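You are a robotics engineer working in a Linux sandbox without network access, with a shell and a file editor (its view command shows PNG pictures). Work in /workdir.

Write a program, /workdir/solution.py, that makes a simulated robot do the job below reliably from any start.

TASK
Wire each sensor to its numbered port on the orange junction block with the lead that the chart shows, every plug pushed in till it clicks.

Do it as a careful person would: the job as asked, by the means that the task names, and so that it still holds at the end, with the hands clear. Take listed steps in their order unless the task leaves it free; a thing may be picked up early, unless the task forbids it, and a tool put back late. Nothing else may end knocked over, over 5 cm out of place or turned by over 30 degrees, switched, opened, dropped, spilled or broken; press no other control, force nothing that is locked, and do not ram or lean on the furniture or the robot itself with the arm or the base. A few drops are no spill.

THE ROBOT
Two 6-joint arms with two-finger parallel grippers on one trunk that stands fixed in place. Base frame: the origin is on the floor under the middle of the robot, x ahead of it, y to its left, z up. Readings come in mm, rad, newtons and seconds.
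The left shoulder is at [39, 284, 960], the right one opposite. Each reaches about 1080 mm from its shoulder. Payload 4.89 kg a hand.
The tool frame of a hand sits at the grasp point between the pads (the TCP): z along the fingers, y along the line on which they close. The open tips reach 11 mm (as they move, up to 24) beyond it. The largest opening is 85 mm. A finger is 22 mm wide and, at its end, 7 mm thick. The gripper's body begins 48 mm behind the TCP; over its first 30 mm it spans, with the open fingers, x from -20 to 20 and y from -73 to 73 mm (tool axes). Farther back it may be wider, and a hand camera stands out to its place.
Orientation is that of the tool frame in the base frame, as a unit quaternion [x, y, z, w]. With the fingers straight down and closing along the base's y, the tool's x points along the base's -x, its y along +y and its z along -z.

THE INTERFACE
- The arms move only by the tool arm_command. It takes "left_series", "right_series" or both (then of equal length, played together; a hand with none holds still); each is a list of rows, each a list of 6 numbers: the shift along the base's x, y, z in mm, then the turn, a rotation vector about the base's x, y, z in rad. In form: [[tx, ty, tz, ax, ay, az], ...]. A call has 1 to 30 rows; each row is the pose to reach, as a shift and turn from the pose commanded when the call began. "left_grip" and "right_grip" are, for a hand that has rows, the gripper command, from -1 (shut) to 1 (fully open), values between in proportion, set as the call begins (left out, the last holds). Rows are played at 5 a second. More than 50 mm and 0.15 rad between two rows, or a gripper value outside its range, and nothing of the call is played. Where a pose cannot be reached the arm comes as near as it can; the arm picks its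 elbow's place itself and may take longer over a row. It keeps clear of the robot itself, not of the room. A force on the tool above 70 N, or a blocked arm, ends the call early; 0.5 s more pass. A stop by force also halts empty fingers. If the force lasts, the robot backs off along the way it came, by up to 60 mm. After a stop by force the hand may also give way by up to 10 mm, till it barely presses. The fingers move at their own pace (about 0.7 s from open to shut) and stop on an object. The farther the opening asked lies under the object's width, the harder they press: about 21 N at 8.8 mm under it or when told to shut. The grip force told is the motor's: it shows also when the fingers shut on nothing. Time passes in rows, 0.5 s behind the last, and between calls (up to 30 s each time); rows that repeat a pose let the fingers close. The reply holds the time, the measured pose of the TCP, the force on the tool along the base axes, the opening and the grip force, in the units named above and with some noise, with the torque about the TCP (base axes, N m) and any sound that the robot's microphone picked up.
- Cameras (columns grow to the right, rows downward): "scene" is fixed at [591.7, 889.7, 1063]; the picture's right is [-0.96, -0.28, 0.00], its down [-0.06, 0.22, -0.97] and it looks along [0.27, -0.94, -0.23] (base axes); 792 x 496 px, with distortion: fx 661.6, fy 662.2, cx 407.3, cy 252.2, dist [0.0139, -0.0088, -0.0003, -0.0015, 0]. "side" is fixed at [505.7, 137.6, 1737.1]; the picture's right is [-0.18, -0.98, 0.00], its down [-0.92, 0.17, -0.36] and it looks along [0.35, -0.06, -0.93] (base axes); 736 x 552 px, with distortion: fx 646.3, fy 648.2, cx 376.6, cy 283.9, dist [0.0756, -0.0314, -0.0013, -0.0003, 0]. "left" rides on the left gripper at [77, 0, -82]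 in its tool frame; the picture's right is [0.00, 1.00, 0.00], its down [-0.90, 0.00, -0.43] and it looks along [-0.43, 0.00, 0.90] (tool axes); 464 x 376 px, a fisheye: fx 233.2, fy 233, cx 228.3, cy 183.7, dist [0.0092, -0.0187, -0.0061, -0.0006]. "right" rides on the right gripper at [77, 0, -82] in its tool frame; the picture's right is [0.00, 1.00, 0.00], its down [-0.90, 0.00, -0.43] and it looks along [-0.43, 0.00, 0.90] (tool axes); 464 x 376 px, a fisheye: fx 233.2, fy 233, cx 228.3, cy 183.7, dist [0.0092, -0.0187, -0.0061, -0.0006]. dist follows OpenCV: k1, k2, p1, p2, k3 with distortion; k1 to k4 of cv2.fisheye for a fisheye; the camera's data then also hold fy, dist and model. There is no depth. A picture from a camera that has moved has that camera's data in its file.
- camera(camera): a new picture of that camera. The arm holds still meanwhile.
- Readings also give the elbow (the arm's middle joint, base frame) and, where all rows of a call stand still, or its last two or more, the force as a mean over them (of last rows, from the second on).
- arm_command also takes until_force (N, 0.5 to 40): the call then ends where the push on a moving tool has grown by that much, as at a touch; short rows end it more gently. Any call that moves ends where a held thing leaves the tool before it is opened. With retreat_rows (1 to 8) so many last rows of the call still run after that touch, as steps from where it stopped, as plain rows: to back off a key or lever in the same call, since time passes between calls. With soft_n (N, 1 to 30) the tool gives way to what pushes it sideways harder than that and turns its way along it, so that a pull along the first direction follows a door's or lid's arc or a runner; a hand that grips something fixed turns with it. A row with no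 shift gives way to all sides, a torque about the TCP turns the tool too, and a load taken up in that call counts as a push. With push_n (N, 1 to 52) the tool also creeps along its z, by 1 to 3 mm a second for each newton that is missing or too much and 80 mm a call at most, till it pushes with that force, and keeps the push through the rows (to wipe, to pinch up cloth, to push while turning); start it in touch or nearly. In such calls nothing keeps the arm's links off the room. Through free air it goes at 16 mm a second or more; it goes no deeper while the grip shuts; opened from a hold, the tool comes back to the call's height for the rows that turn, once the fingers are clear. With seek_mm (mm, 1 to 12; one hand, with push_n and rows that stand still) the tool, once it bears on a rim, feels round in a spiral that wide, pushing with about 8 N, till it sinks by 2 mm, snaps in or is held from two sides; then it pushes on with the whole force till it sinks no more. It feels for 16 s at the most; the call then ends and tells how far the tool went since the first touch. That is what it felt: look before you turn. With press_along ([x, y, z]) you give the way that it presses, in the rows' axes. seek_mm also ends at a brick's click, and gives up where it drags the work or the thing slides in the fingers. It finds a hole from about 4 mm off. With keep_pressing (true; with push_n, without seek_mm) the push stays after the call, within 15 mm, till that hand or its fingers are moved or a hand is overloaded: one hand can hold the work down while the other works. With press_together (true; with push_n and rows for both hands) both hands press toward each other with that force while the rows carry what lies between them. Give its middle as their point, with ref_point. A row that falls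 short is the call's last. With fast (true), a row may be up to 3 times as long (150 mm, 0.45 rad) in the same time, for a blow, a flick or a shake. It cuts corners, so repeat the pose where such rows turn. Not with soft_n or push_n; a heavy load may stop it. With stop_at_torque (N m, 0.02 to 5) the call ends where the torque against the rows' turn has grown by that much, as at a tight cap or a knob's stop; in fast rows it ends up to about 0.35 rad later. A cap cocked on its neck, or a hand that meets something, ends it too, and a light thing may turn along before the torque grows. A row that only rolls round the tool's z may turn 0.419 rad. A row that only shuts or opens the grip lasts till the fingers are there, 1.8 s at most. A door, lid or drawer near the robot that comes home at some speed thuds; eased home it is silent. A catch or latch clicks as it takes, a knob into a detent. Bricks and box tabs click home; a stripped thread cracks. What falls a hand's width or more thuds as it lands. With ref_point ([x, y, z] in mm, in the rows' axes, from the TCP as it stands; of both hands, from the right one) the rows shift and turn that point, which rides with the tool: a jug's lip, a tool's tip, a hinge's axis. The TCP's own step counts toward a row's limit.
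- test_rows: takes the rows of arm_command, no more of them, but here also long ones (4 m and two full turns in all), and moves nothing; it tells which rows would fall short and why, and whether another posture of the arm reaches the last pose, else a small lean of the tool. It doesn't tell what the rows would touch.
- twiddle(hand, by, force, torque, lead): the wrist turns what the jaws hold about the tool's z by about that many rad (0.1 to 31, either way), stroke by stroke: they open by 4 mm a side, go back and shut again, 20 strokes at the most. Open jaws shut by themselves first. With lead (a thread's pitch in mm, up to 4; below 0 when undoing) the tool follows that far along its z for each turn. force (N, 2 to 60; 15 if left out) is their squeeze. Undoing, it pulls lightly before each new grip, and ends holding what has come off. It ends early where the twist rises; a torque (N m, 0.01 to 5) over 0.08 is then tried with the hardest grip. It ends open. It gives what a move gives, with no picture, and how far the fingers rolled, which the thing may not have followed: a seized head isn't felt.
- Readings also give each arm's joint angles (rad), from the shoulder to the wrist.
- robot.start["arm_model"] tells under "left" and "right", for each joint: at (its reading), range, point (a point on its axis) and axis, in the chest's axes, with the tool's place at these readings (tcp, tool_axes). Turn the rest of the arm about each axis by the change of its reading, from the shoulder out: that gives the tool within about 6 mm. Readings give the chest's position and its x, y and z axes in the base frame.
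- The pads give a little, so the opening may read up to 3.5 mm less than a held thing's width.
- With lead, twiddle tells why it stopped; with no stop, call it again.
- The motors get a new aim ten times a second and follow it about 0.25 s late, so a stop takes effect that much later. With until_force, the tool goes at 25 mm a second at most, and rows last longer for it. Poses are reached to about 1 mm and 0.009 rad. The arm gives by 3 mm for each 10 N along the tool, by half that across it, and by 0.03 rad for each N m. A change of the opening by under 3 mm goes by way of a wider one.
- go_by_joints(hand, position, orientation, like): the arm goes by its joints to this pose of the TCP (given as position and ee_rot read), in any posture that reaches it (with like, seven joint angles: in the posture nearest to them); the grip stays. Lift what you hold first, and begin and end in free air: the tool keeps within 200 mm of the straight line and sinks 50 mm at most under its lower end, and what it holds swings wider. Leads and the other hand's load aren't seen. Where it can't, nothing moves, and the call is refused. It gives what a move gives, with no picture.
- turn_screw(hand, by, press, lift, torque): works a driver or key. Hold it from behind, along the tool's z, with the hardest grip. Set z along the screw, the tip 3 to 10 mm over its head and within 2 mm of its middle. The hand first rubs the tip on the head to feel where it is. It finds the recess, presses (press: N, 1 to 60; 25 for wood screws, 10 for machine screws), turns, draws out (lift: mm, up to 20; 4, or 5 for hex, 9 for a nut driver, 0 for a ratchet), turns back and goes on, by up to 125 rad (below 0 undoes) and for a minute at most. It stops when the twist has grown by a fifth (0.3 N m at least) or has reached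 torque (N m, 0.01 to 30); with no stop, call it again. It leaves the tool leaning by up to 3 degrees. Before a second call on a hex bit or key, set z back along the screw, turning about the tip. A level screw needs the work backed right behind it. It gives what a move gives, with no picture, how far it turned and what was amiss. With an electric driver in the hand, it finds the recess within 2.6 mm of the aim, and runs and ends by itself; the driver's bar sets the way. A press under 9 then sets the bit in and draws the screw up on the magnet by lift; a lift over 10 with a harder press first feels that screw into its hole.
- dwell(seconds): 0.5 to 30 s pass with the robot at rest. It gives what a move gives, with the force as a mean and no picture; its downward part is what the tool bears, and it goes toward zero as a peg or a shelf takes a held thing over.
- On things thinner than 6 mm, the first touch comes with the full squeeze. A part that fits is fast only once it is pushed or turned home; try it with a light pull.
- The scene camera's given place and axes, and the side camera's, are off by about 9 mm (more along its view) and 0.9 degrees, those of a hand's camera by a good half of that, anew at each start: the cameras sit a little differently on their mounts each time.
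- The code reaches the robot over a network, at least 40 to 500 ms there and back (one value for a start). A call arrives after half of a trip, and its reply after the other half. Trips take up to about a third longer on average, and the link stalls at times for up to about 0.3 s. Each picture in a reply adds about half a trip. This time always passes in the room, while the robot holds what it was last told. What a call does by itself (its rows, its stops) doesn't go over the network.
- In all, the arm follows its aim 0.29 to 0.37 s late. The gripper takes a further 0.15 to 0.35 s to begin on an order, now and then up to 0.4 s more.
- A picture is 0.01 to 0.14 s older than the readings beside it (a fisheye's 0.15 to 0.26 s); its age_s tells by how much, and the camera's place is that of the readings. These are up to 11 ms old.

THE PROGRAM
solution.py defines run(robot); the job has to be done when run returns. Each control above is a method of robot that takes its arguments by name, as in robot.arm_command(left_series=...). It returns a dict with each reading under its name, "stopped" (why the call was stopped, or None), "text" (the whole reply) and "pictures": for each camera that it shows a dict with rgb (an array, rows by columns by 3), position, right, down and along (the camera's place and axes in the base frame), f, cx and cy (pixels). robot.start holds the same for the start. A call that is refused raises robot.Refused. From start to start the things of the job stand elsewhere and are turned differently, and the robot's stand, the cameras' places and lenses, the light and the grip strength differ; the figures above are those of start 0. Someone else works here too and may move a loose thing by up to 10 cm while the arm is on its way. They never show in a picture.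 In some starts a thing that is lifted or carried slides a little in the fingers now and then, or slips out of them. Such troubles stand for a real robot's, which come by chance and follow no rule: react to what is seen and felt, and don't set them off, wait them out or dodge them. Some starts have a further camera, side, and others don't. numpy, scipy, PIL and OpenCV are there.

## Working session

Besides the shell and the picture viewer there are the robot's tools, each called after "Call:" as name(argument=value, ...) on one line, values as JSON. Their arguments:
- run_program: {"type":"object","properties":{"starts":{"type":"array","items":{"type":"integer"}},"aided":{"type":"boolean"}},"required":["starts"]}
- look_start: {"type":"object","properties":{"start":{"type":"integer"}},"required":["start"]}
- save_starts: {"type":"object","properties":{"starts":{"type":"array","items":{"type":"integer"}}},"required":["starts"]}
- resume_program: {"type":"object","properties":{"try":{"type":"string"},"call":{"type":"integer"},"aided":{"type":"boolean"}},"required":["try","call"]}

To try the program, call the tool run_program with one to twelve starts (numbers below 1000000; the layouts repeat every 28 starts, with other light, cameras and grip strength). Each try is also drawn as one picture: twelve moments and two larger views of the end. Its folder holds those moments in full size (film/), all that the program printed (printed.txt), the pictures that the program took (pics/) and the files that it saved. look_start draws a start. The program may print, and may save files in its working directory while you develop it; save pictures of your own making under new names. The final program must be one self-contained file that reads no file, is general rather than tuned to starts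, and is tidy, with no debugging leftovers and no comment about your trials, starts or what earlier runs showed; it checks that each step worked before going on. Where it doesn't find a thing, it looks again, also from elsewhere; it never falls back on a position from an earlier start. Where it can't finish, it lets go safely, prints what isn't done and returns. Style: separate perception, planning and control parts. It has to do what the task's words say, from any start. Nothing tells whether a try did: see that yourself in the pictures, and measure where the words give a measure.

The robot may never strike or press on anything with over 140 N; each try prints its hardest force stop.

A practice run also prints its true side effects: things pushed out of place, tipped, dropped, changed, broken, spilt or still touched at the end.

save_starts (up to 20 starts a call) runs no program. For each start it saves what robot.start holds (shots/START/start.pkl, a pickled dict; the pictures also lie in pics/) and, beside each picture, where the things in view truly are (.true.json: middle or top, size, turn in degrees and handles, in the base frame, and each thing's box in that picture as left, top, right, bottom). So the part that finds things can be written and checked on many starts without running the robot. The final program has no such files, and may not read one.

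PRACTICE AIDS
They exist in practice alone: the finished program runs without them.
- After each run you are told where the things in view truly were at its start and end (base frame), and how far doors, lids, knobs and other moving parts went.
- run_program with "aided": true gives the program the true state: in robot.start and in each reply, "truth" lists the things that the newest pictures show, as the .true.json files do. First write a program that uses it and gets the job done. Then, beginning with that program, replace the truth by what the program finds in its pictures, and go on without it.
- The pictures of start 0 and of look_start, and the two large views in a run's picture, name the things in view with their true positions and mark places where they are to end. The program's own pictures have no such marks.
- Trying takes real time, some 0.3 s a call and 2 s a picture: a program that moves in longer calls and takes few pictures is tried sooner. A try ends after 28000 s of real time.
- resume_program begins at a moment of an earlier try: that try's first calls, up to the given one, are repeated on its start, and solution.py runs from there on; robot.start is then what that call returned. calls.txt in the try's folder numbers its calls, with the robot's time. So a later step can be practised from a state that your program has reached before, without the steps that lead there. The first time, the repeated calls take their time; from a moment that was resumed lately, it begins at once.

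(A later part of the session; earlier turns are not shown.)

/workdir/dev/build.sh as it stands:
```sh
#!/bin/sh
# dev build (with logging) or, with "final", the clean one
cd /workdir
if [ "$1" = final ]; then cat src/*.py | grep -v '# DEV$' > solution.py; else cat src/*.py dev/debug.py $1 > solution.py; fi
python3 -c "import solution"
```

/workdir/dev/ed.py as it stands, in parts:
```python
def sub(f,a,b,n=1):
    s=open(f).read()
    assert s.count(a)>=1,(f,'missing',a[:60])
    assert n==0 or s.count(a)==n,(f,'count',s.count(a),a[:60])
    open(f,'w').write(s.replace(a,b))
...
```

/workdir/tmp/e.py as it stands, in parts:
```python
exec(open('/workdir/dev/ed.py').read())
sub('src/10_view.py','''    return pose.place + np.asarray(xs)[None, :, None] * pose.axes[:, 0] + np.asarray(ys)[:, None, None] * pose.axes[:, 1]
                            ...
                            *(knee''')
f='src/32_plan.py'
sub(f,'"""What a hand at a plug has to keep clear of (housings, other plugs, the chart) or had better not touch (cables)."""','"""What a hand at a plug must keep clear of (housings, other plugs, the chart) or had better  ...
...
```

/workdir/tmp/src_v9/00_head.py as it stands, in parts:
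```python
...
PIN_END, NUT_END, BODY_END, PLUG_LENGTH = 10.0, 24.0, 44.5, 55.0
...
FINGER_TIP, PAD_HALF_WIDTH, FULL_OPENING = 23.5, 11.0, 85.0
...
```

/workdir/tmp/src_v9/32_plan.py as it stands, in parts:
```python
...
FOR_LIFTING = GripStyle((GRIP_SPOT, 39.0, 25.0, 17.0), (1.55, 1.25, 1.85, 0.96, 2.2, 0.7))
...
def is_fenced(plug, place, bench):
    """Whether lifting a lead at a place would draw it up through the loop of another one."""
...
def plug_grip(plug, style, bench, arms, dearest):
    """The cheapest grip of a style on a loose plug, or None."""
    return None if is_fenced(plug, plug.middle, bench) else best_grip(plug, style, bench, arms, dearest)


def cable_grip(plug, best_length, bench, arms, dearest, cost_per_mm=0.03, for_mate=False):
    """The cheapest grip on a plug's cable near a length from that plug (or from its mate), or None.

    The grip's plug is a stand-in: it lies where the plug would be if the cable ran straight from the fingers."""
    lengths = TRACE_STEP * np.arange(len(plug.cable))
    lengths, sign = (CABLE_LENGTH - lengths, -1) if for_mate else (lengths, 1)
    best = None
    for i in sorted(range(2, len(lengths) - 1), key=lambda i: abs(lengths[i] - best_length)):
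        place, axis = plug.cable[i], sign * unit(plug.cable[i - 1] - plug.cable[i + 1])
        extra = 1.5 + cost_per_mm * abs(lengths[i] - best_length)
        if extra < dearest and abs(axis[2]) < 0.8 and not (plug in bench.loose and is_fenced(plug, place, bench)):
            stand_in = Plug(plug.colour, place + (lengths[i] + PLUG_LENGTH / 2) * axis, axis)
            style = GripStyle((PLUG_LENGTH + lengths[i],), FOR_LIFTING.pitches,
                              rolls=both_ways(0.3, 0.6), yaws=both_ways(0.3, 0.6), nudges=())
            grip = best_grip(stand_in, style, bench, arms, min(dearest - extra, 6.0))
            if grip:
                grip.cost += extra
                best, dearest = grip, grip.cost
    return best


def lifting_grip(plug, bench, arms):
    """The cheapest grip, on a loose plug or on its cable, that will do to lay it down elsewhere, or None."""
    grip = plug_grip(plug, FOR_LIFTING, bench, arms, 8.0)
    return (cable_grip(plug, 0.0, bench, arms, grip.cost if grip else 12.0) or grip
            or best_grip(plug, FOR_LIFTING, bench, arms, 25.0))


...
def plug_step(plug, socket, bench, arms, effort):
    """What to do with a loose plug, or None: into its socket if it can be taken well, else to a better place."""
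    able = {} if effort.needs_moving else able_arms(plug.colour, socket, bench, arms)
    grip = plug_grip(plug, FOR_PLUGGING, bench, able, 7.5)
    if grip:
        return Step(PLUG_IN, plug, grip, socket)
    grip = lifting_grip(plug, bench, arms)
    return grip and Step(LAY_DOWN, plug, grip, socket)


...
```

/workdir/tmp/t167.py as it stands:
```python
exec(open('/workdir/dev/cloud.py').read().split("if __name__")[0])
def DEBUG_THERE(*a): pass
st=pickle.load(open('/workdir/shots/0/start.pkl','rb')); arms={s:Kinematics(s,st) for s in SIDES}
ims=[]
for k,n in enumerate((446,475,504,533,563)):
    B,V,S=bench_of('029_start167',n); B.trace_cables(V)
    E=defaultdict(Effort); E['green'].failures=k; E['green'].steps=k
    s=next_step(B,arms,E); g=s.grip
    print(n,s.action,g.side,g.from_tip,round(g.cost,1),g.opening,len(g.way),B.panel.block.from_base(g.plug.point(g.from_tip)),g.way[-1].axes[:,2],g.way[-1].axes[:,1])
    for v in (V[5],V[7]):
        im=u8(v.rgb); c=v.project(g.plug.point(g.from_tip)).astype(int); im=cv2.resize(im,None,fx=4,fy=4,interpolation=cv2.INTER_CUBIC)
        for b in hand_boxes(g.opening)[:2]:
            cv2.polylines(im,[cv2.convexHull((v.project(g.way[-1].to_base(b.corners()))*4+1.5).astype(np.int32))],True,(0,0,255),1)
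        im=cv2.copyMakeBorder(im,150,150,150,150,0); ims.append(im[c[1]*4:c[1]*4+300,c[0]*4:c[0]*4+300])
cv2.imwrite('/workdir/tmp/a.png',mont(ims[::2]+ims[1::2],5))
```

View /workdir/tmp/a.png

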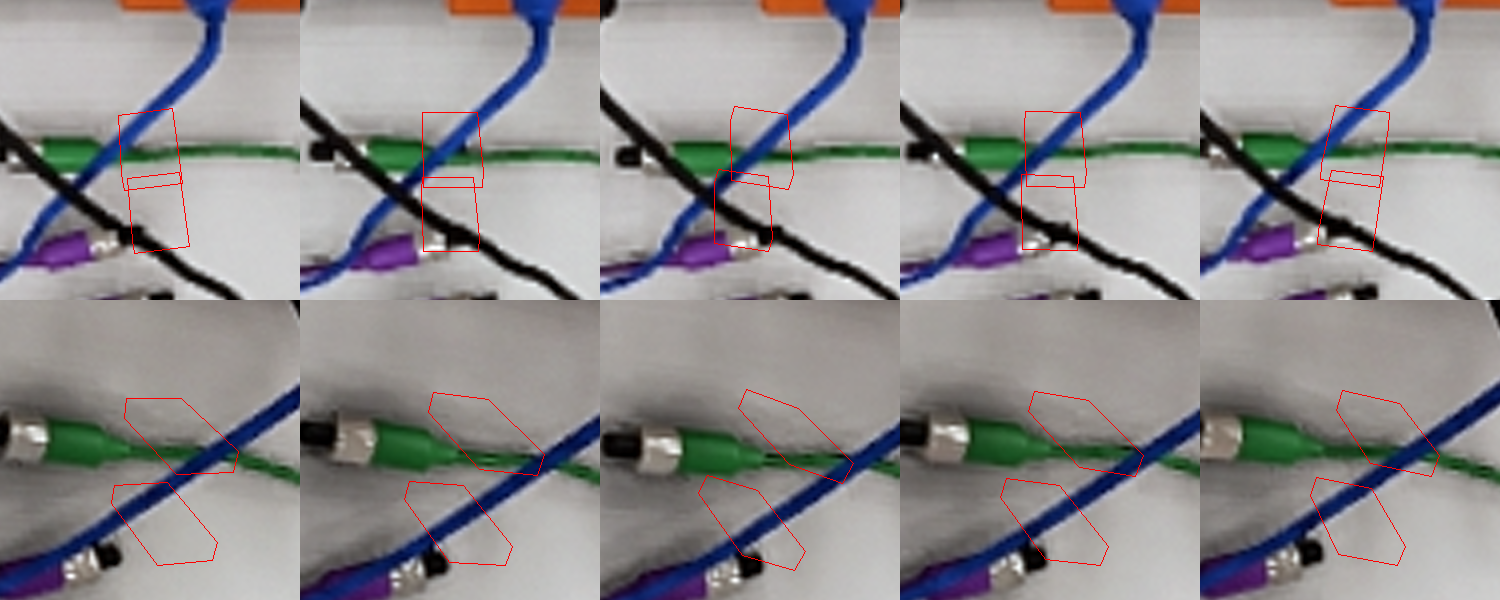

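```bash
cd /workdir && python3 - <<'E'
exec(open('dev/ed.py').read())
f='src/32_plan.py'
sub(f,"""        if extra < dearest and abs(axis[2]) < 0.8 and not (plug in bench.loose and is_fenced(plug, place, bench)):
""","""        fits_pads = abs(axis[2]) < 0.8 and np.linalg.norm(place - plug.middle) > PLUG_LENGTH / 2 + PAD_HALF_WIDTH + 2
        if extra < dearest and fits_pads and not (plug in bench.loose and is_fenced(plug, place, bench)):
""")
sub(f,'''def lifting_grip(plug, bench, arms):
    """The cheapest grip, on a loose plug or on its cable, that will do to lay it down elsewhere, or None."""
    grip = plug_grip(plug, FOR_LIFTING, bench, arms, 8.0)
    return (cable_grip(plug, 0.0, bench''','''def lifting_grip(plug, bench, arms, failures):
    """The cheapest grip, on a loose plug or on its cable, that will do to lay it down elsewhere, or None.

    After each failure another part of the cable is preferred."""
    grip = plug_grip(plug, FOR_LIFTING, bench, arms, 8.0)
    return (cable_grip(plug, 30.0 * (failures % 5), bench''')
sub(f,"grip = lifting_grip(plug, bench, arms)","grip = lifting_grip(plug, bench, arms, effort.failures)")
E
python3 tmp/t167.py; (python3 dev/rebuild.py 029_start155 | tail -n +7 | cut -c1-250 > tmp/r155.txt & python3 dev/rebuild.py 029_start165 | tail -n +7 | cut -c1-250 > tmp/r165.txt; wait); cat tmp/r155.txt; echo; cat tmp/r165.txt
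```

```text
446 lay down right 79.0 4.1 26 1 [109.32 112.71 -37.49] [ 0.   -0.02 -1.  ] [-0.99 -0.13  0.  ]
475 lay down right 87.0 3.7 26 1 [104.96 111.25 -37.5 ] [ 0.   -0.02 -1.  ] [-1.   -0.01  0.  ]
504 lay down right 87.0 4.3 26 1 [110.22 112.78 -37.47] [ 0.   -0.02 -1.  ] [-0.99 -0.15 -0.  ]
533 lay down left 207.0 3.7 26 1 [-11.91 128.25 -37.5 ] [-0.09 -0.3  -0.95] [-0.95  0.3   0.  ]
563 lay down left 199.0 2.6 26 1 [-13.15 129.95 -37.5 ] [-0.09 -0.3  -0.95] [-0.96  0.27  0.  ]
30 8 seated 0 pur(222,172,0;90)0.68 pur(229,224,0;80)0.64 blu(21,137,0;85)0.71 blu(17,92,0;85)0.69 bla(-160,68,0;-90)0.64 bla(-177,98,0;-104)0.61 gre(228,73,0;108)0.73 gre(215,116,0;111)0.69 yel(-160,165,0;-74)0.64 yel(-163,208,0;-73)0.60
84 8 seated 1 pur(222,172,0;90)0.70 pur(229,225,0;80)0.64 blu(21,136,0;86)0.71 bla(-160,68,0;-90)0.66 bla(-177,99,0;-103)0.61 gre(216,117,0;110)0.71 gre(228,73,0;107)0.53 yel(-160,165,0;-74)0.64 yel(-163,208,0;-74)0.61
136 8 seated 2 pur(222,172,0;91)0.62 pur(229,225,0;81)0.60 bla(-160,68,0;-90)0.65 bla(-177,98,0;-103)0.62 gre(228,73,0;109)0.71 gre(215,116,0;111)0.69 yel(-160,165,0;-74)0.64 yel(-163,208,0;-73)0.60
176 8 seated 2 pur(222,172,0;90)0.67 pur(229,225,0;81)0.63 bla(-160,68,0;-90)0.67 bla(-177,98,0;-104)0.62 gre(228,73,0;109)0.71 gre(215,116,0;111)0.68 yel(-160,165,0;-74)0.64 yel(-163,208,0;-74)0.61
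246 8 seated 3 pur(222,172,0;90)0.69 pur(230,225,0;81)0.64 bla(-200,77,0;94)0.60 gre(228,73,0;108)0.71 gre(215,116,0;111)0.68 yel(-159,210,0;-82)0.61 yel(-80,70,0;-106)0.58
292 8 seated 3 pur(222,172,0;90)0.68 pur(229,224,0;81)0.64 bla(-200,77,0;94)0.59 gre(228,73,0;108)0.71 gre(215,116,0;111)0.69 yel(-159,210,0;-82)0.60 yel(-80,70,0;-106)0.59
332 10 seated 3 pur(222,172,0;91)0.71 pur(229,225,0;81)0.68 bla(15,108,0;89)0.59 gre(228,73,0;108)0.73 gre(215,116,0;110)0.62 yel(-116,280,0;-28)0.62 yel(45,93,0;-83)0.52
390 8 seated 4 pur(222,172,0;90)0.68 pur(230,225,0;81)0.63 gre(228,73,0;108)0.71 gre(208,143,0;96)0.69 yel(-115,280,0;-29)0.54 yel(45,94,0;-85)0.50
422 8 seated 4 pur(222,172,0;90)0.67 pur(229,225,0;80)0.63 gre(228,73,0;109)0.71 gre(208,143,0;97)0.68 yel(-80,89,0;-87)0.64 yel(-116,272,0;-43)0.55
474 8 seated 5 pur(222,172,0;90)0.67 pur(229,225,0;80)0.65 gre(228,73,0;108)0.72 gre(207,143,0;96)0.70 yel(-116,278,0;-55)0.57
528 8 seated 6 pur(222,172,0;90)0.66 pur(229,225,0;80)0.64 gre(228,73,0;108)0.69 gre(208,143,0;96)0.69
585 8 seated 7 pur(222,200,0;103)0.67 pur(233,252,0;72)0.63 gre(154,64,0;-122)0.58
636 8 seated 8 pur(222,200,0;103)0.68 pur(233,252,0;72)0.62
692 8 seated 9 pur(35,125,4;136)0.62
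725 8 seated 9 pur(9,143,0;53)0.56
791 8 seated 10
837 8 seated 10
893 8 seated 10
939 8 seated 10

33 10 seated 0 pur(174,217,0;54)0.72 pur(201,254,0;57)0.70 blu(55,84,0;110)0.80 blu(38,127,0;111)0.79 bla(-190,107,0;-113)0.62 bla(-186,122,0;-115)0.59 gre(247,74,0;83)0.78 gre(253,109,0;86)0.77 yel(-46,193,0;-87)0.75 yel(-35,238,0;-89)0.73
85 8 seated 1 pur(174,217,0;54)0.68 pur(201,254,0;57)0.67 blu(36,132,0;114)0.73 bla(-190,107,0;-113)0.60 bla(-186,122,0;-115)0.60 gre(248,74,0;83)0.65 gre(253,109,0;86)0.64 yel(-46,193,0;-87)0.69 yel(-35,238,0;-89)0.66
137 8 seated 2 pur(140,161,0;75)0.71 pur(201,254,0;56)0.66 bla(-189,108,0;-113)0.60 bla(-186,122,0;-115)0.59 gre(252,109,0;86)0.74 gre(248,74,0;83)0.73 yel(-46,194,0;-87)0.69 yel(-35,238,0;-89)0.67
179 8 seated 2 pur(137,140,0;81)0.74 pur(201,254,0;56)0.66 bla(-190,108,0;-112)0.59 bla(-186,122,0;-115)0.58 gre(252,101,0;91)0.73 gre(248,74,0;83)0.72 yel(-46,194,0;-87)0.69 yel(-35,238,0;-89)0.67
210 8 seated 2 pur(137,140,0;81)0.73 pur(201,254,0;56)0.66 bla(-254,83,0;-84)0.64 bla(-261,97,0;-85)0.57 gre(252,101,0;92)0.72 gre(248,74,0;84)0.72 yel(-46,194,0;-87)0.69 yel(-35,238,0;-89)0.67
242 8 seated 2 pur(137,140,0;81)0.73 pur(201,254,0;56)0.65 bla(-320,123,0;-95)0.75 bla(-298,83,0;-89)0.75 gre(252,101,0;91)0.72 gre(248,74,0;83)0.72 yel(-46,193,0;-87)0.69 yel(-35,238,0;-89)0.67
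299 8 seated 3 pur(137,140,0;81)0.72 pur(201,254,0;56)0.67 bla(-144,104,0;89)0.75 gre(252,101,0;91)0.73 gre(248,74,0;83)0.69 yel(-46,193,0;-87)0.70 yel(-34,238,0;-89)0.67
350 8 seated 4 pur(137,140,0;81)0.72 pur(201,254,0;56)0.66 gre(252,101,0;91)0.71 gre(248,74,0;83)0.69 yel(-35,238,0;-89)0.68 yel(-46,193,0;-88)0.67
403 8 seated 5 pur(137,140,0;81)0.71 pur(201,254,0;56)0.67 gre(252,101,0;91)0.71 gre(248,74,0;83)0.68 yel(-32,242,0;-68)0.65
457 8 seated 6 pur(137,140,0;81)0.72 pur(201,254,0;56)0.67 gre(252,101,0;91)0.72 gre(248,74,0;83)0.70
514 8 seated 7 pur(137,137,0;82)0.69 pur(201,254,0;56)0.66 gre(203,108,0;-78)0.69
630 8 seated 7 pur(137,137,0;82)0.72 pur(201,254,0;56)0.66 gre(-195,98,0;43)0.68
673 8 seated 7 pur(137,137,0;82)0.71 pur(201,254,0;56)0.66 gre(-142,156,6;39)0.56
746 8 seated 8 pur(137,137,0;82)0.71 pur(201,254,0;56)0.67
792 8 seated 8 pur(137,138,0;82)0.71 pur(201,254,0;56)0.66
845 8 seated 9 pur(173,294,0;49)0.64
884 8 seated 9 pur(118,102,0;99)0.73
939 8 seated 10
```

```bash
cd /workdir && rm -rf tmp/src_v10 && cp -r src tmp/src_v10 && sh dev/build.sh final && cp solution.py tmp/solution_v10_final.py && grep -n -i "debug\|# DEV\|pickle\|truth\|open(" solution.py; awk 'length>120' solution.py; diff tmp/solution_v9_final.py solution.py
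```

```text
1240c1240,1241
<         if extra < dearest and abs(axis[2]) < 0.8 and not (plug in bench.loose and is_fenced(plug, place, bench)):
---
>         fits_pads = abs(axis[2]) < 0.8 and np.linalg.norm(place - plug.middle) > PLUG_LENGTH / 2 + PAD_HALF_WIDTH + 2
>         if extra < dearest and fits_pads and not (plug in bench.loose and is_fenced(plug, place, bench)):
1251,1252c1252,1255
< def lifting_grip(plug, bench, arms):
<     """The cheapest grip, on a loose plug or on its cable, that will do to lay it down elsewhere, or None."""
---
> def lifting_grip(plug, bench, arms, failures):
>     """The cheapest grip, on a loose plug or on its cable, that will do to lay it down elsewhere, or None.
> 
>     After each failure another part of the cable is preferred."""
1254c1257
<     return (cable_grip(plug, 0.0, bench, arms, grip.cost if grip else 12.0) or grip
---
>     return (cable_grip(plug, 30.0 * (failures % 5), bench, arms, grip.cost if grip else 12.0) or grip
1558c1561
<     grip = lifting_grip(plug, bench, arms)
---
>     grip = lifting_grip(plug, bench, arms, effort.failures)
```

Call:
run_program(starts=[169,170,172,173,175,176,178,179,181,182,184,195])

```text
start 169: the program ran to its end; ended at 2135 s after 732 calls; force stops 0; side effects: none; picture: runs/030_start169/film.png
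truly, at the start (base frame, mm): yellow lead middle [998.0, 370.0, 743.0]; yellow plug middle [914.0, 252.0, 747.0], turned 152.0 degrees; yellow plug middle [954.0, 232.0, 747.0], turned 152.0 degrees; green lead middle [807.0, -297.0, 743.0]; green plug middle [830.0, -152.0, 747.0], turned 79.0 degrees; green plug middle [871.0, -170.0, 747.0], turned 153.0 degrees; black lead middle [849.0, 452.0, 743.0]; black plug middle [812.0, 312.0, 747.0], turned 173.0 degrees; black plug middle [857.0, 308.0, 747.0], turned 172.0 degrees; blue lead middle [856.0, -62.0, 743.0]; blue plug middle [817.0, 56.0, 747.0], turned -178.0 degrees; blue plug middle [862.0, 59.0, 747.0], turned -179.0 degrees; purple lead middle [928.0, -283.0, 743.0]; purple plug middle [931.0, -138.0, 747.0], turned 168.0 degrees; purple plug middle [975.0, -145.0, 747.0], turned 168.0 degrees
truly, at the end (base frame, mm): yellow lead middle [834.0, 241.0, 853.0]; yellow plug middle [750.0, 320.0, 797.0], turned -178.0 degrees; yellow plug middle [750.0, 140.0, 797.0], turned -135.0 degrees; green lead middle [830.0, 161.0, 849.0]; green plug middle [750.0, 60.0, 797.0], turned 47.0 degrees; green plug middle [750.0, 255.0, 797.0], turned -1.0 degrees; black lead middle [818.0, 43.0, 824.0]; black plug middle [750.0, 180.0, 797.0], turned 136.0 degrees; black plug middle [750.0, -95.0, 797.0], turned -166.0 degrees; blue lead middle [671.0, -105.0, 825.0]; blue plug middle [749.0, -160.0, 797.0], turned 1.0 degrees; blue plug middle [750.0, -21.0, 797.0], turned -13.0 degrees; purple lead middle [807.0, -69.0, 863.0]; purple plug middle [750.0, -225.0, 797.0], turned 1.0 degrees; purple plug middle [750.0, 100.0, 796.0], turned -52.0 degrees; wiring chart middle [1113.0, -17.0, 873.0], turned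 -87.0 degrees
Trying again: the lead has slipped out of the right hand.
Trying again: the lead has slipped out of the right hand.
Trying again: the lead has slipped out of the right hand.
Every sensor is wired.

start 170: the program ran to its end; ended at 2092 s after 660 calls; force stops 0; side effects: none; picture: runs/030_start170/film.png
truly, at the start (base frame, mm): yellow lead middle [909.0, 123.0, 743.0]; yellow plug middle [908.0, -22.0, 747.0], turned -148.0 degrees; yellow plug middle [944.0, 4.0, 747.0], turned -146.0 degrees; green lead middle [852.0, -381.0, 743.0]; green plug middle [834.0, -237.0, 747.0], turned 175.0 degrees; green plug middle [879.0, -238.0, 747.0], turned 175.0 degrees; black lead middle [831.0, 328.0, 743.0]; black plug middle [844.0, 183.0, 747.0], turned -168.0 degrees; black plug middle [887.0, 194.0, 747.0], turned -170.0 degrees; blue lead middle [851.0, -121.0, 743.0]; blue plug middle [815.0, 15.0, 747.0], turned -173.0 degrees; blue plug middle [860.0, 22.0, 747.0], turned -173.0 degrees; purple lead middle [953.0, -243.0, 743.0]; purple plug middle [905.0, -106.0, 747.0], turned -171.0 degrees; purple plug middle [949.0, -98.0, 747.0], turned -172.0 degrees
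truly, at the end (base frame, mm): yellow lead middle [832.0, 113.0, 831.0]; yellow plug middle [750.0, 220.0, 797.0], turned 178.0 degrees; yellow plug middle [750.0, 40.0, 797.0], turned -170.0 degrees; green lead middle [829.0, 60.0, 835.0]; green plug middle [750.0, -40.0, 797.0], turned 91.0 degrees; green plug middle [750.0, 155.0, 797.0], turned 1.0 degrees; black lead middle [818.0, -60.0, 822.0]; black plug middle [750.0, 80.0, 797.0], turned 90.0 degrees; black plug middle [750.0, -194.0, 797.0], turned 159.0 degrees; blue lead middle [671.0, -213.0, 813.0]; blue plug middle [750.0, -260.0, 797.0], turned 0.0 degrees; blue plug middle [750.0, -120.0, 797.0], turned -90.0 degrees; purple lead middle [810.0, -168.0, 855.0]; purple plug middle [751.0, -325.0, 798.0], turned 7.0 degrees; purple plug middle [750.0, -1.0, 797.0], turned -45.0 degrees; wiring chart middle [1096.0, -141.0, 873.0], turned -92.0 degrees
Every sensor is wired.

start 172: the program ran to its end; ended at 2308 s after 744 calls; force stops 0; side effects: none; picture: runs/030_start172/film.png
truly, at the start (base frame, mm): yellow lead middle [1000.0, 225.0, 743.0]; yellow plug middle [947.0, 89.0, 747.0], turned 166.0 degrees; yellow plug middle [991.0, 80.0, 747.0], turned 166.0 degrees; green lead middle [880.0, -323.0, 743.0]; green plug middle [887.0, -178.0, 747.0], turned 167.0 degrees; green plug middle [931.0, -187.0, 747.0], turned 167.0 degrees; black lead middle [936.0, 419.0, 743.0]; black plug middle [910.0, 276.0, 747.0], turned 177.0 degrees; black plug middle [955.0, 275.0, 747.0], turned 177.0 degrees; blue lead middle [874.0, 42.0, 743.0]; blue plug middle [886.0, 188.0, 747.0], turned 157.0 degrees; blue plug middle [928.0, 172.0, 747.0], turned 158.0 degrees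; purple lead middle [1004.0, -211.0, 743.0]; purple plug middle [971.0, -70.0, 747.0], turned -178.0 degrees; purple plug middle [1016.0, -66.0, 747.0], turned -178.0 degrees
truly, at the end (base frame, mm): yellow lead middle [885.0, 237.0, 837.0]; yellow plug middle [800.0, 320.0, 797.0], turned 179.0 degrees; yellow plug middle [800.0, 140.0, 797.0], turned -127.0 degrees; green lead middle [879.0, 161.0, 833.0]; green plug middle [800.0, 60.0, 797.0], turned 89.0 degrees; green plug middle [800.0, 255.0, 797.0], turned -1.0 degrees; black lead middle [869.0, 48.0, 816.0]; black plug middle [800.0, 180.0, 797.0], turned 90.0 degrees; black plug middle [800.0, -95.0, 797.0], turned 156.0 degrees; blue lead middle [723.0, -113.0, 814.0]; blue plug middle [800.0, -160.0, 797.0], turned 0.0 degrees; blue plug middle [800.0, -20.0, 797.0], turned -46.0 degrees; purple lead middle [860.0, -67.0, 856.0]; purple plug middle [800.0, -225.0, 797.0], turned 0.0 degrees; purple plug middle [800.0, 100.0, 797.0], turned -47.0 degrees
Every sensor is wired.

start 173: the program ran to its end; ended at 2169 s after 707 calls; force stops 0; side effects: none; picture: runs/030_start173/film.png
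truly, at the start (base frame, mm): yellow lead middle [973.0, 172.0, 743.0]; yellow plug middle [975.0, 35.0, 747.0], turned -166.0 degrees; yellow plug middle [1021.0, 28.0, 747.0], turned -168.0 degrees; green lead middle [939.0, -360.0, 743.0]; green plug middle [891.0, -224.0, 747.0], turned -171.0 degrees; green plug middle [935.0, -215.0, 747.0], turned -171.0 degrees; black lead middle [919.0, 333.0, 743.0]; black plug middle [870.0, 197.0, 747.0], turned 168.0 degrees; black plug middle [926.0, 186.0, 747.0], turned 176.0 degrees; blue lead middle [868.0, -37.0, 743.0]; blue plug middle [870.0, 109.0, 747.0], turned 162.0 degrees; blue plug middle [913.0, 97.0, 747.0], turned 162.0 degrees; purple lead middle [969.0, -196.0, 743.0]; purple plug middle [966.0, -48.0, 747.0], turned 152.0 degrees; purple plug middle [1007.0, -67.0, 747.0], turned 153.0 degrees
truly, at the end (base frame, mm): yellow lead middle [884.0, 190.0, 840.0]; yellow plug middle [800.0, 270.0, 797.0], turned 180.0 degrees; yellow plug middle [800.0, 90.0, 797.0], turned -131.0 degrees; green lead middle [884.0, 110.0, 840.0]; green plug middle [800.0, 10.0, 797.0], turned 47.0 degrees; green plug middle [800.0, 205.0, 797.0], turned -1.0 degrees; black lead middle [872.0, -9.0, 828.0]; black plug middle [800.0, 130.0, 797.0], turned 134.0 degrees; black plug middle [800.0, -145.0, 797.0], turned 180.0 degrees; blue lead middle [723.0, -183.0, 837.0]; blue plug middle [799.0, -210.0, 797.0], turned 3.0 degrees; blue plug middle [800.0, -70.0, 797.0], turned -90.0 degrees; purple lead middle [861.0, -111.0, 860.0]; purple plug middle [800.0, -275.0, 797.0], turned 15.0 degrees; purple plug middle [800.0, 50.0, 797.0], turned -20.0 degrees; wiring chart middle [1177.0, -110.0, 873.0], turned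 -81.0 degrees
Trying again: the lead has slipped out of the left hand.
Every sensor is wired.

start 175: the program ran to its end; ended at 1954 s after 613 calls; force stops 0; side effects: none; picture: runs/030_start175/film.png
truly, at the start (base frame, mm): yellow lead middle [988.0, 283.0, 743.0]; yellow plug middle [914.0, 158.0, 747.0], turned 157.0 degrees; yellow plug middle [955.0, 141.0, 747.0], turned 156.0 degrees; green lead middle [898.0, -415.0, 743.0]; green plug middle [842.0, -282.0, 747.0], turned -167.0 degrees; green plug middle [884.0, -271.0, 747.0], turned -170.0 degrees; black lead middle [828.0, 288.0, 743.0]; black plug middle [825.0, 143.0, 747.0], turned -174.0 degrees; black plug middle [869.0, 149.0, 747.0], turned -174.0 degrees; blue lead middle [844.0, -138.0, 743.0]; blue plug middle [863.0, 7.0, 747.0], turned 156.0 degrees; blue plug middle [905.0, -9.0, 747.0], turned 156.0 degrees; purple lead middle [930.0, -233.0, 743.0]; purple plug middle [917.0, -89.0, 747.0], turned 174.0 degrees; purple plug middle [962.0, -92.0, 747.0], turned 174.0 degrees
truly, at the end (base frame, mm): yellow lead middle [832.0, 144.0, 834.0]; yellow plug middle [750.0, 220.0, 797.0], turned 180.0 degrees; yellow plug middle [750.0, 40.0, 796.0], turned -128.0 degrees; green lead middle [833.0, 59.0, 844.0]; green plug middle [750.0, -40.0, 797.0], turned 45.0 degrees; green plug middle [750.0, 155.0, 797.0], turned -1.0 degrees; black lead middle [818.0, -62.0, 827.0]; black plug middle [750.0, 79.0, 797.0], turned 91.0 degrees; black plug middle [750.0, -195.0, 797.0], turned 172.0 degrees; blue lead middle [676.0, -227.0, 822.0]; blue plug middle [749.0, -261.0, 797.0], turned 0.0 degrees; blue plug middle [749.0, -121.0, 797.0], turned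 -90.0 degrees; purple lead middle [809.0, -166.0, 856.0]; purple plug middle [749.0, -325.0, 797.0], turned 6.0 degrees; purple plug middle [750.0, 0.0, 797.0], turned -46.0 degrees; wiring chart middle [1131.0, 28.0, 873.0], turned -80.0 degrees
Every sensor is wired.

start 176: the program ran to its end; ended at 2436 s after 733 calls; force stops 0; side effects: none; picture: runs/030_start176/film.png
truly, at the start (base frame, mm): yellow lead middle [942.0, 31.0, 748.0]; yellow plug middle [998.0, -102.0, 747.0], turned -151.0 degrees; yellow plug middle [1036.0, -77.0, 747.0], turned -152.0 degrees; green lead middle [880.0, -482.0, 743.0]; green plug middle [862.0, -338.0, 747.0], turned 176.0 degrees; green plug middle [907.0, -340.0, 747.0], turned 176.0 degrees; black lead middle [963.0, 237.0, 743.0]; black plug middle [905.0, 104.0, 747.0], turned 163.0 degrees; black plug middle [949.0, 93.0, 747.0], turned 164.0 degrees; blue lead middle [922.0, -174.0, 743.0]; blue plug middle [872.0, -40.0, 747.0], turned -166.0 degrees; blue plug middle [915.0, -27.0, 747.0], turned -166.0 degrees; purple lead middle [1042.0, -402.0, 743.0]; purple plug middle [971.0, -276.0, 747.0], turned -161.0 degrees; purple plug middle [1013.0, -260.0, 747.0], turned -161.0 degrees
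truly, at the end (base frame, mm): yellow lead middle [720.0, 101.0, 828.0]; yellow plug middle [800.0, 170.0, 797.0], turned -180.0 degrees; yellow plug middle [799.0, -10.0, 797.0], turned -146.0 degrees; green lead middle [884.0, 10.0, 857.0]; green plug middle [800.0, -90.0, 797.0], turned 46.0 degrees; green plug middle [800.0, 105.0, 797.0], turned 0.0 degrees; black lead middle [855.0, -111.0, 813.0]; black plug middle [800.0, 30.0, 797.0], turned 53.0 degrees; black plug middle [800.0, -245.0, 797.0], turned -178.0 degrees; blue lead middle [728.0, -286.0, 830.0]; blue plug middle [800.0, -310.0, 797.0], turned 1.0 degrees; blue plug middle [800.0, -170.0, 797.0], turned -45.0 degrees; purple lead middle [859.0, -218.0, 859.0]; purple plug middle [800.0, -375.0, 797.0], turned 14.0 degrees; purple plug middle [801.0, -50.0, 797.0], turned -47.0 degrees
Every sensor is wired.

start 178: the program ran to its end; ended at 1921 s after 635 calls; force stops 0; side effects: none; picture: runs/030_start178/film.png
truly, at the start (base frame, mm): yellow lead middle [973.0, 290.0, 743.0]; yellow plug middle [961.0, 143.0, 747.0], turned -167.0 degrees; yellow plug middle [1005.0, 155.0, 747.0], turned -166.0 degrees; green lead middle [934.0, -297.0, 743.0]; green plug middle [894.0, -158.0, 747.0], turned -175.0 degrees; green plug middle [938.0, -152.0, 747.0], turned -175.0 degrees; black lead middle [938.0, 429.0, 743.0]; black plug middle [879.0, 297.0, 747.0], turned 163.0 degrees; black plug middle [922.0, 285.0, 747.0], turned 163.0 degrees; blue lead middle [884.0, 13.0, 743.0]; blue plug middle [864.0, 156.0, 747.0], turned 177.0 degrees; blue plug middle [909.0, 155.0, 747.0], turned 177.0 degrees; purple lead middle [984.0, -204.0, 743.0]; purple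 plug middle [948.0, -63.0, 747.0], turned -179.0 degrees; purple plug middle [993.0, -61.0, 747.0], turned -177.0 degrees
truly, at the end (base frame, mm): yellow lead middle [886.0, 232.0, 842.0]; yellow plug middle [800.0, 320.0, 797.0], turned -180.0 degrees; yellow plug middle [800.0, 140.0, 797.0], turned -127.0 degrees; green lead middle [883.0, 159.0, 840.0]; green plug middle [800.0, 60.0, 797.0], turned 46.0 degrees; green plug middle [801.0, 255.0, 797.0], turned -2.0 degrees; black lead middle [870.0, 42.0, 822.0]; black plug middle [800.0, 180.0, 797.0], turned 136.0 degrees; black plug middle [800.0, -95.0, 797.0], turned 180.0 degrees; blue lead middle [731.0, -143.0, 836.0]; blue plug middle [799.0, -160.0, 797.0], turned 2.0 degrees; blue plug middle [800.0, -20.0, 797.0], turned -91.0 degrees; purple lead middle [858.0, -69.0, 850.0]; purple plug middle [799.0, -226.0, 797.0], turned 15.0 degrees; purple plug middle [800.0, 100.0, 796.0], turned -45.0 degrees; wiring chart middle [1147.0, 114.0, 873.0], turned -92.0 degrees
Every sensor is wired.

start 179: the program ran to its end; ended at 1962 s after 653 calls; force stops 0; side effects: none; picture: runs/030_start179/film.png
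truly, at the start (base frame, mm): yellow lead middle [972.0, 240.0, 743.0]; yellow plug middle [926.0, 103.0, 747.0], turned 169.0 degrees; yellow plug middle [971.0, 95.0, 747.0], turned 169.0 degrees; green lead middle [832.0, -381.0, 743.0]; green plug middle [848.0, -237.0, 747.0], turned 163.0 degrees; green plug middle [892.0, -249.0, 747.0], turned 163.0 degrees; black lead middle [829.0, 341.0, 743.0]; black plug middle [852.0, 198.0, 747.0], turned -163.0 degrees; black plug middle [895.0, 212.0, 747.0], turned -163.0 degrees; blue lead middle [861.0, -136.0, 743.0]; blue plug middle [899.0, 0.0, 747.0], turned 160.0 degrees; blue plug middle [942.0, -14.0, 747.0], turned 160.0 degrees; purple lead middle [925.0, -317.0, 743.0]; purple plug middle [926.0, -172.0, 747.0], turned 169.0 degrees; purple plug middle [971.0, -180.0, 747.0], turned 169.0 degrees
truly, at the end (base frame, mm): yellow lead middle [836.0, 189.0, 844.0]; yellow plug middle [751.0, 270.0, 797.0], turned -180.0 degrees; yellow plug middle [750.0, 90.0, 797.0], turned -127.0 degrees; green lead middle [834.0, 107.0, 850.0]; green plug middle [751.0, 10.0, 797.0], turned 45.0 degrees; green plug middle [750.0, 205.0, 797.0], turned -1.0 degrees; black lead middle [814.0, -9.0, 818.0]; black plug middle [750.0, 130.0, 797.0], turned 89.0 degrees; black plug middle [750.0, -144.0, 797.0], turned -180.0 degrees; blue lead middle [680.0, -188.0, 826.0]; blue plug middle [749.0, -210.0, 797.0], turned 0.0 degrees; blue plug middle [750.0, -70.0, 797.0], turned -135.0 degrees; purple lead middle [810.0, -119.0, 856.0]; purple plug middle [750.0, -275.0, 797.0], turned 7.0 degrees; purple plug middle [750.0, 50.0, 797.0], turned -45.0 degrees; wiring chart middle [1100.0, -76.0, 873.0], turned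 -90.0 degrees
Every sensor is wired.

start 181: the program ran to its end; ended at 1786 s after 611 calls; force stops 0; side effects: none; picture: runs/030_start181/film.png
truly, at the start (base frame, mm): yellow lead middle [951.0, 165.0, 743.0]; yellow plug middle [925.0, 22.0, 747.0], turned 177.0 degrees; yellow plug middle [970.0, 21.0, 747.0], turned 177.0 degrees; green lead middle [927.0, -398.0, 743.0]; green plug middle [849.0, -276.0, 747.0], turned -163.0 degrees; green plug middle [891.0, -258.0, 747.0], turned -159.0 degrees; black lead middle [859.0, 311.0, 743.0]; black plug middle [818.0, 172.0, 747.0], turned 171.0 degrees; black plug middle [862.0, 166.0, 747.0], turned 171.0 degrees; blue lead middle [856.0, -156.0, 743.0]; blue plug middle [830.0, -38.0, 747.0], turned -152.0 degrees; blue plug middle [870.0, -16.0, 747.0], turned -152.0 degrees; purple lead middle [949.0, -233.0, 743.0]; purple plug middle [908.0, -94.0, 747.0], turned -174.0 degrees; purple plug middle [953.0, -88.0, 747.0], turned -174.0 degrees
truly, at the end (base frame, mm): yellow lead middle [835.0, 139.0, 839.0]; yellow plug middle [750.0, 220.0, 797.0], turned 180.0 degrees; yellow plug middle [750.0, 40.0, 797.0], turned -127.0 degrees; green lead middle [832.0, 59.0, 849.0]; green plug middle [750.0, -40.0, 797.0], turned 45.0 degrees; green plug middle [750.0, 155.0, 797.0], turned -1.0 degrees; black lead middle [817.0, -61.0, 824.0]; black plug middle [750.0, 80.0, 797.0], turned 90.0 degrees; black plug middle [750.0, -195.0, 797.0], turned 173.0 degrees; blue lead middle [686.0, -228.0, 815.0]; blue plug middle [749.0, -260.0, 797.0], turned 0.0 degrees; blue plug middle [750.0, -120.0, 797.0], turned 0.0 degrees; purple lead middle [808.0, -166.0, 859.0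]; purple plug middle [750.0, -325.0, 797.0], turned 7.0 degrees; purple plug middle [750.0, 0.0, 797.0], turned -45.0 degrees
Every sensor is wired.

start 182: the program ran to its end; ended at 1921 s after 628 calls; force stops 0; side effects: none; picture: runs/030_start182/film.png
truly, at the start (base frame, mm): yellow lead middle [1022.0, 330.0, 743.0]; yellow plug middle [970.0, 194.0, 747.0], turned 167.0 degrees; yellow plug middle [1014.0, 185.0, 747.0], turned 166.0 degrees; green lead middle [858.0, -358.0, 743.0]; green plug middle [869.0, -211.0, 747.0], turned 160.0 degrees; green plug middle [912.0, -225.0, 747.0], turned 160.0 degrees; black lead middle [882.0, 372.0, 743.0]; black plug middle [866.0, 228.0, 747.0], turned -179.0 degrees; black plug middle [911.0, 230.0, 747.0], turned -179.0 degrees; blue lead middle [877.0, -35.0, 743.0]; blue plug middle [895.0, 110.0, 747.0], turned 155.0 degrees; blue plug middle [936.0, 93.0, 747.0], turned 156.0 degrees; purple lead middle [1020.0, -301.0, 743.0]; purple plug middle [969.0, -165.0, 747.0], turned -170.0 degrees; purple plug middle [1013.0, -156.0, 747.0], turned -170.0 degrees
truly, at the end (base frame, mm): yellow lead middle [886.0, 191.0, 839.0]; yellow plug middle [800.0, 270.0, 797.0], turned 180.0 degrees; yellow plug middle [801.0, 90.0, 797.0], turned -125.0 degrees; green lead middle [884.0, 110.0, 843.0]; green plug middle [801.0, 9.0, 797.0], turned 48.0 degrees; green plug middle [800.0, 205.0, 797.0], turned -1.0 degrees; black lead middle [862.0, -15.0, 809.0]; black plug middle [800.0, 129.0, 797.0], turned 89.0 degrees; black plug middle [800.0, -145.0, 797.0], turned 158.0 degrees; blue lead middle [722.0, -163.0, 812.0]; blue plug middle [799.0, -210.0, 797.0], turned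 2.0 degrees; blue plug middle [799.0, -70.0, 797.0], turned -46.0 degrees; purple lead middle [858.0, -119.0, 857.0]; purple plug middle [800.0, -275.0, 797.0], turned -1.0 degrees; purple plug middle [800.0, 50.0, 797.0], turned -46.0 degrees; wiring chart middle [1167.0, -81.0, 873.0], turned -83.0 degrees
Every sensor is wired.

start 184: the program ran to its end; ended at 1787 s after 607 calls; force stops 0; side effects: none; picture: runs/030_start184/film.png
truly, at the start (base frame, mm): yellow lead middle [944.0, 323.0, 743.0]; yellow plug middle [921.0, 180.0, 747.0], turned 178.0 degrees; yellow plug middle [966.0, 180.0, 747.0], turned 178.0 degrees; green lead middle [845.0, -305.0, 743.0]; green plug middle [823.0, -162.0, 747.0], turned 178.0 degrees; green plug middle [868.0, -162.0, 747.0], turned 178.0 degrees; black lead middle [853.0, 403.0, 743.0]; black plug middle [827.0, 260.0, 747.0], turned 177.0 degrees; black plug middle [872.0, 259.0, 747.0], turned 177.0 degrees; blue lead middle [924.0, -58.0, 743.0]; blue plug middle [856.0, 70.0, 747.0], turned -163.0 degrees; blue plug middle [898.0, 84.0, 747.0], turned -163.0 degrees; purple lead middle [996.0, -175.0, 744.0]; purple plug middle [925.0, -52.0, 747.0], turned -155.0 degrees; purple plug middle [965.0, -31.0, 747.0], turned -155.0 degrees
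truly, at the end (base frame, mm): yellow lead middle [828.0, 242.0, 823.0]; yellow plug middle [750.0, 320.0, 797.0], turned -180.0 degrees; yellow plug middle [750.0, 140.0, 797.0], turned -127.0 degrees; green lead middle [833.0, 157.0, 849.0]; green plug middle [750.0, 60.0, 797.0], turned 45.0 degrees; green plug middle [750.0, 255.0, 797.0], turned 1.0 degrees; black lead middle [814.0, 40.0, 817.0]; black plug middle [750.0, 180.0, 797.0], turned 90.0 degrees; black plug middle [750.0, -95.0, 797.0], turned -180.0 degrees; blue lead middle [703.0, -143.0, 820.0]; blue plug middle [749.0, -160.0, 797.0], turned 0.0 degrees; blue plug middle [750.0, -21.0, 797.0], turned -46.0 degrees; purple lead middle [804.0, -72.0, 858.0]; purple plug middle [749.0, -226.0, 797.0], turned 14.0 degrees; purple plug middle [749.0, 99.0, 797.0], turned -45.0 degrees
Every sensor is wired.

start 195: the program ran to its end; ended at 1932 s after 649 calls; force stops 0; side effects: none; picture: runs/030_start195/film.png
truly, at the start (base frame, mm): yellow lead middle [902.0, 148.0, 743.0]; yellow plug middle [925.0, 2.0, 747.0], turned -149.0 degrees; yellow plug middle [962.0, 27.0, 747.0], turned -148.0 degrees; green lead middle [860.0, -385.0, 744.0]; green plug middle [823.0, -246.0, 747.0], turned -175.0 degrees; green plug middle [867.0, -240.0, 748.0], turned -86.0 degrees; black lead middle [844.0, 299.0, 743.0]; black plug middle [813.0, 158.0, 747.0], turned 175.0 degrees; black plug middle [857.0, 155.0, 747.0], turned 175.0 degrees; blue lead middle [866.0, -209.0, 743.0]; blue plug middle [822.0, -71.0, 747.0], turned -173.0 degrees; blue plug middle [866.0, -65.0, 747.0], turned -173.0 degrees; purple lead middle [978.0, -287.0, 743.0]; purple plug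 middle [911.0, -159.0, 747.0], turned -163.0 degrees; purple plug middle [953.0, -144.0, 747.0], turned -163.0 degrees
truly, at the end (base frame, mm): yellow lead middle [836.0, 129.0, 848.0]; yellow plug middle [750.0, 220.0, 797.0], turned -179.0 degrees; yellow plug middle [750.0, 40.0, 797.0], turned -135.0 degrees; green lead middle [833.0, 58.0, 852.0]; green plug middle [750.0, -40.0, 797.0], turned 47.0 degrees; green plug middle [750.0, 155.0, 797.0], turned 0.0 degrees; black lead middle [818.0, -61.0, 833.0]; black plug middle [750.0, 80.0, 797.0], turned 90.0 degrees; black plug middle [750.0, -195.0, 797.0], turned -179.0 degrees; blue lead middle [834.0, -208.0, 821.0]; blue plug middle [750.0, -260.0, 797.0], turned 1.0 degrees; blue plug middle [750.0, -120.0, 797.0], turned -90.0 degrees; purple lead middle [808.0, -167.0, 859.0]; purple plug middle [751.0, -325.0, 797.0], turned 1.0 degrees; purple plug middle [750.0, 0.0, 797.0], turned -45.0 degrees; wiring chart middle [1149.0, 64.0, 873.0], turned -82.0 degrees
Every sensor is wired.
```

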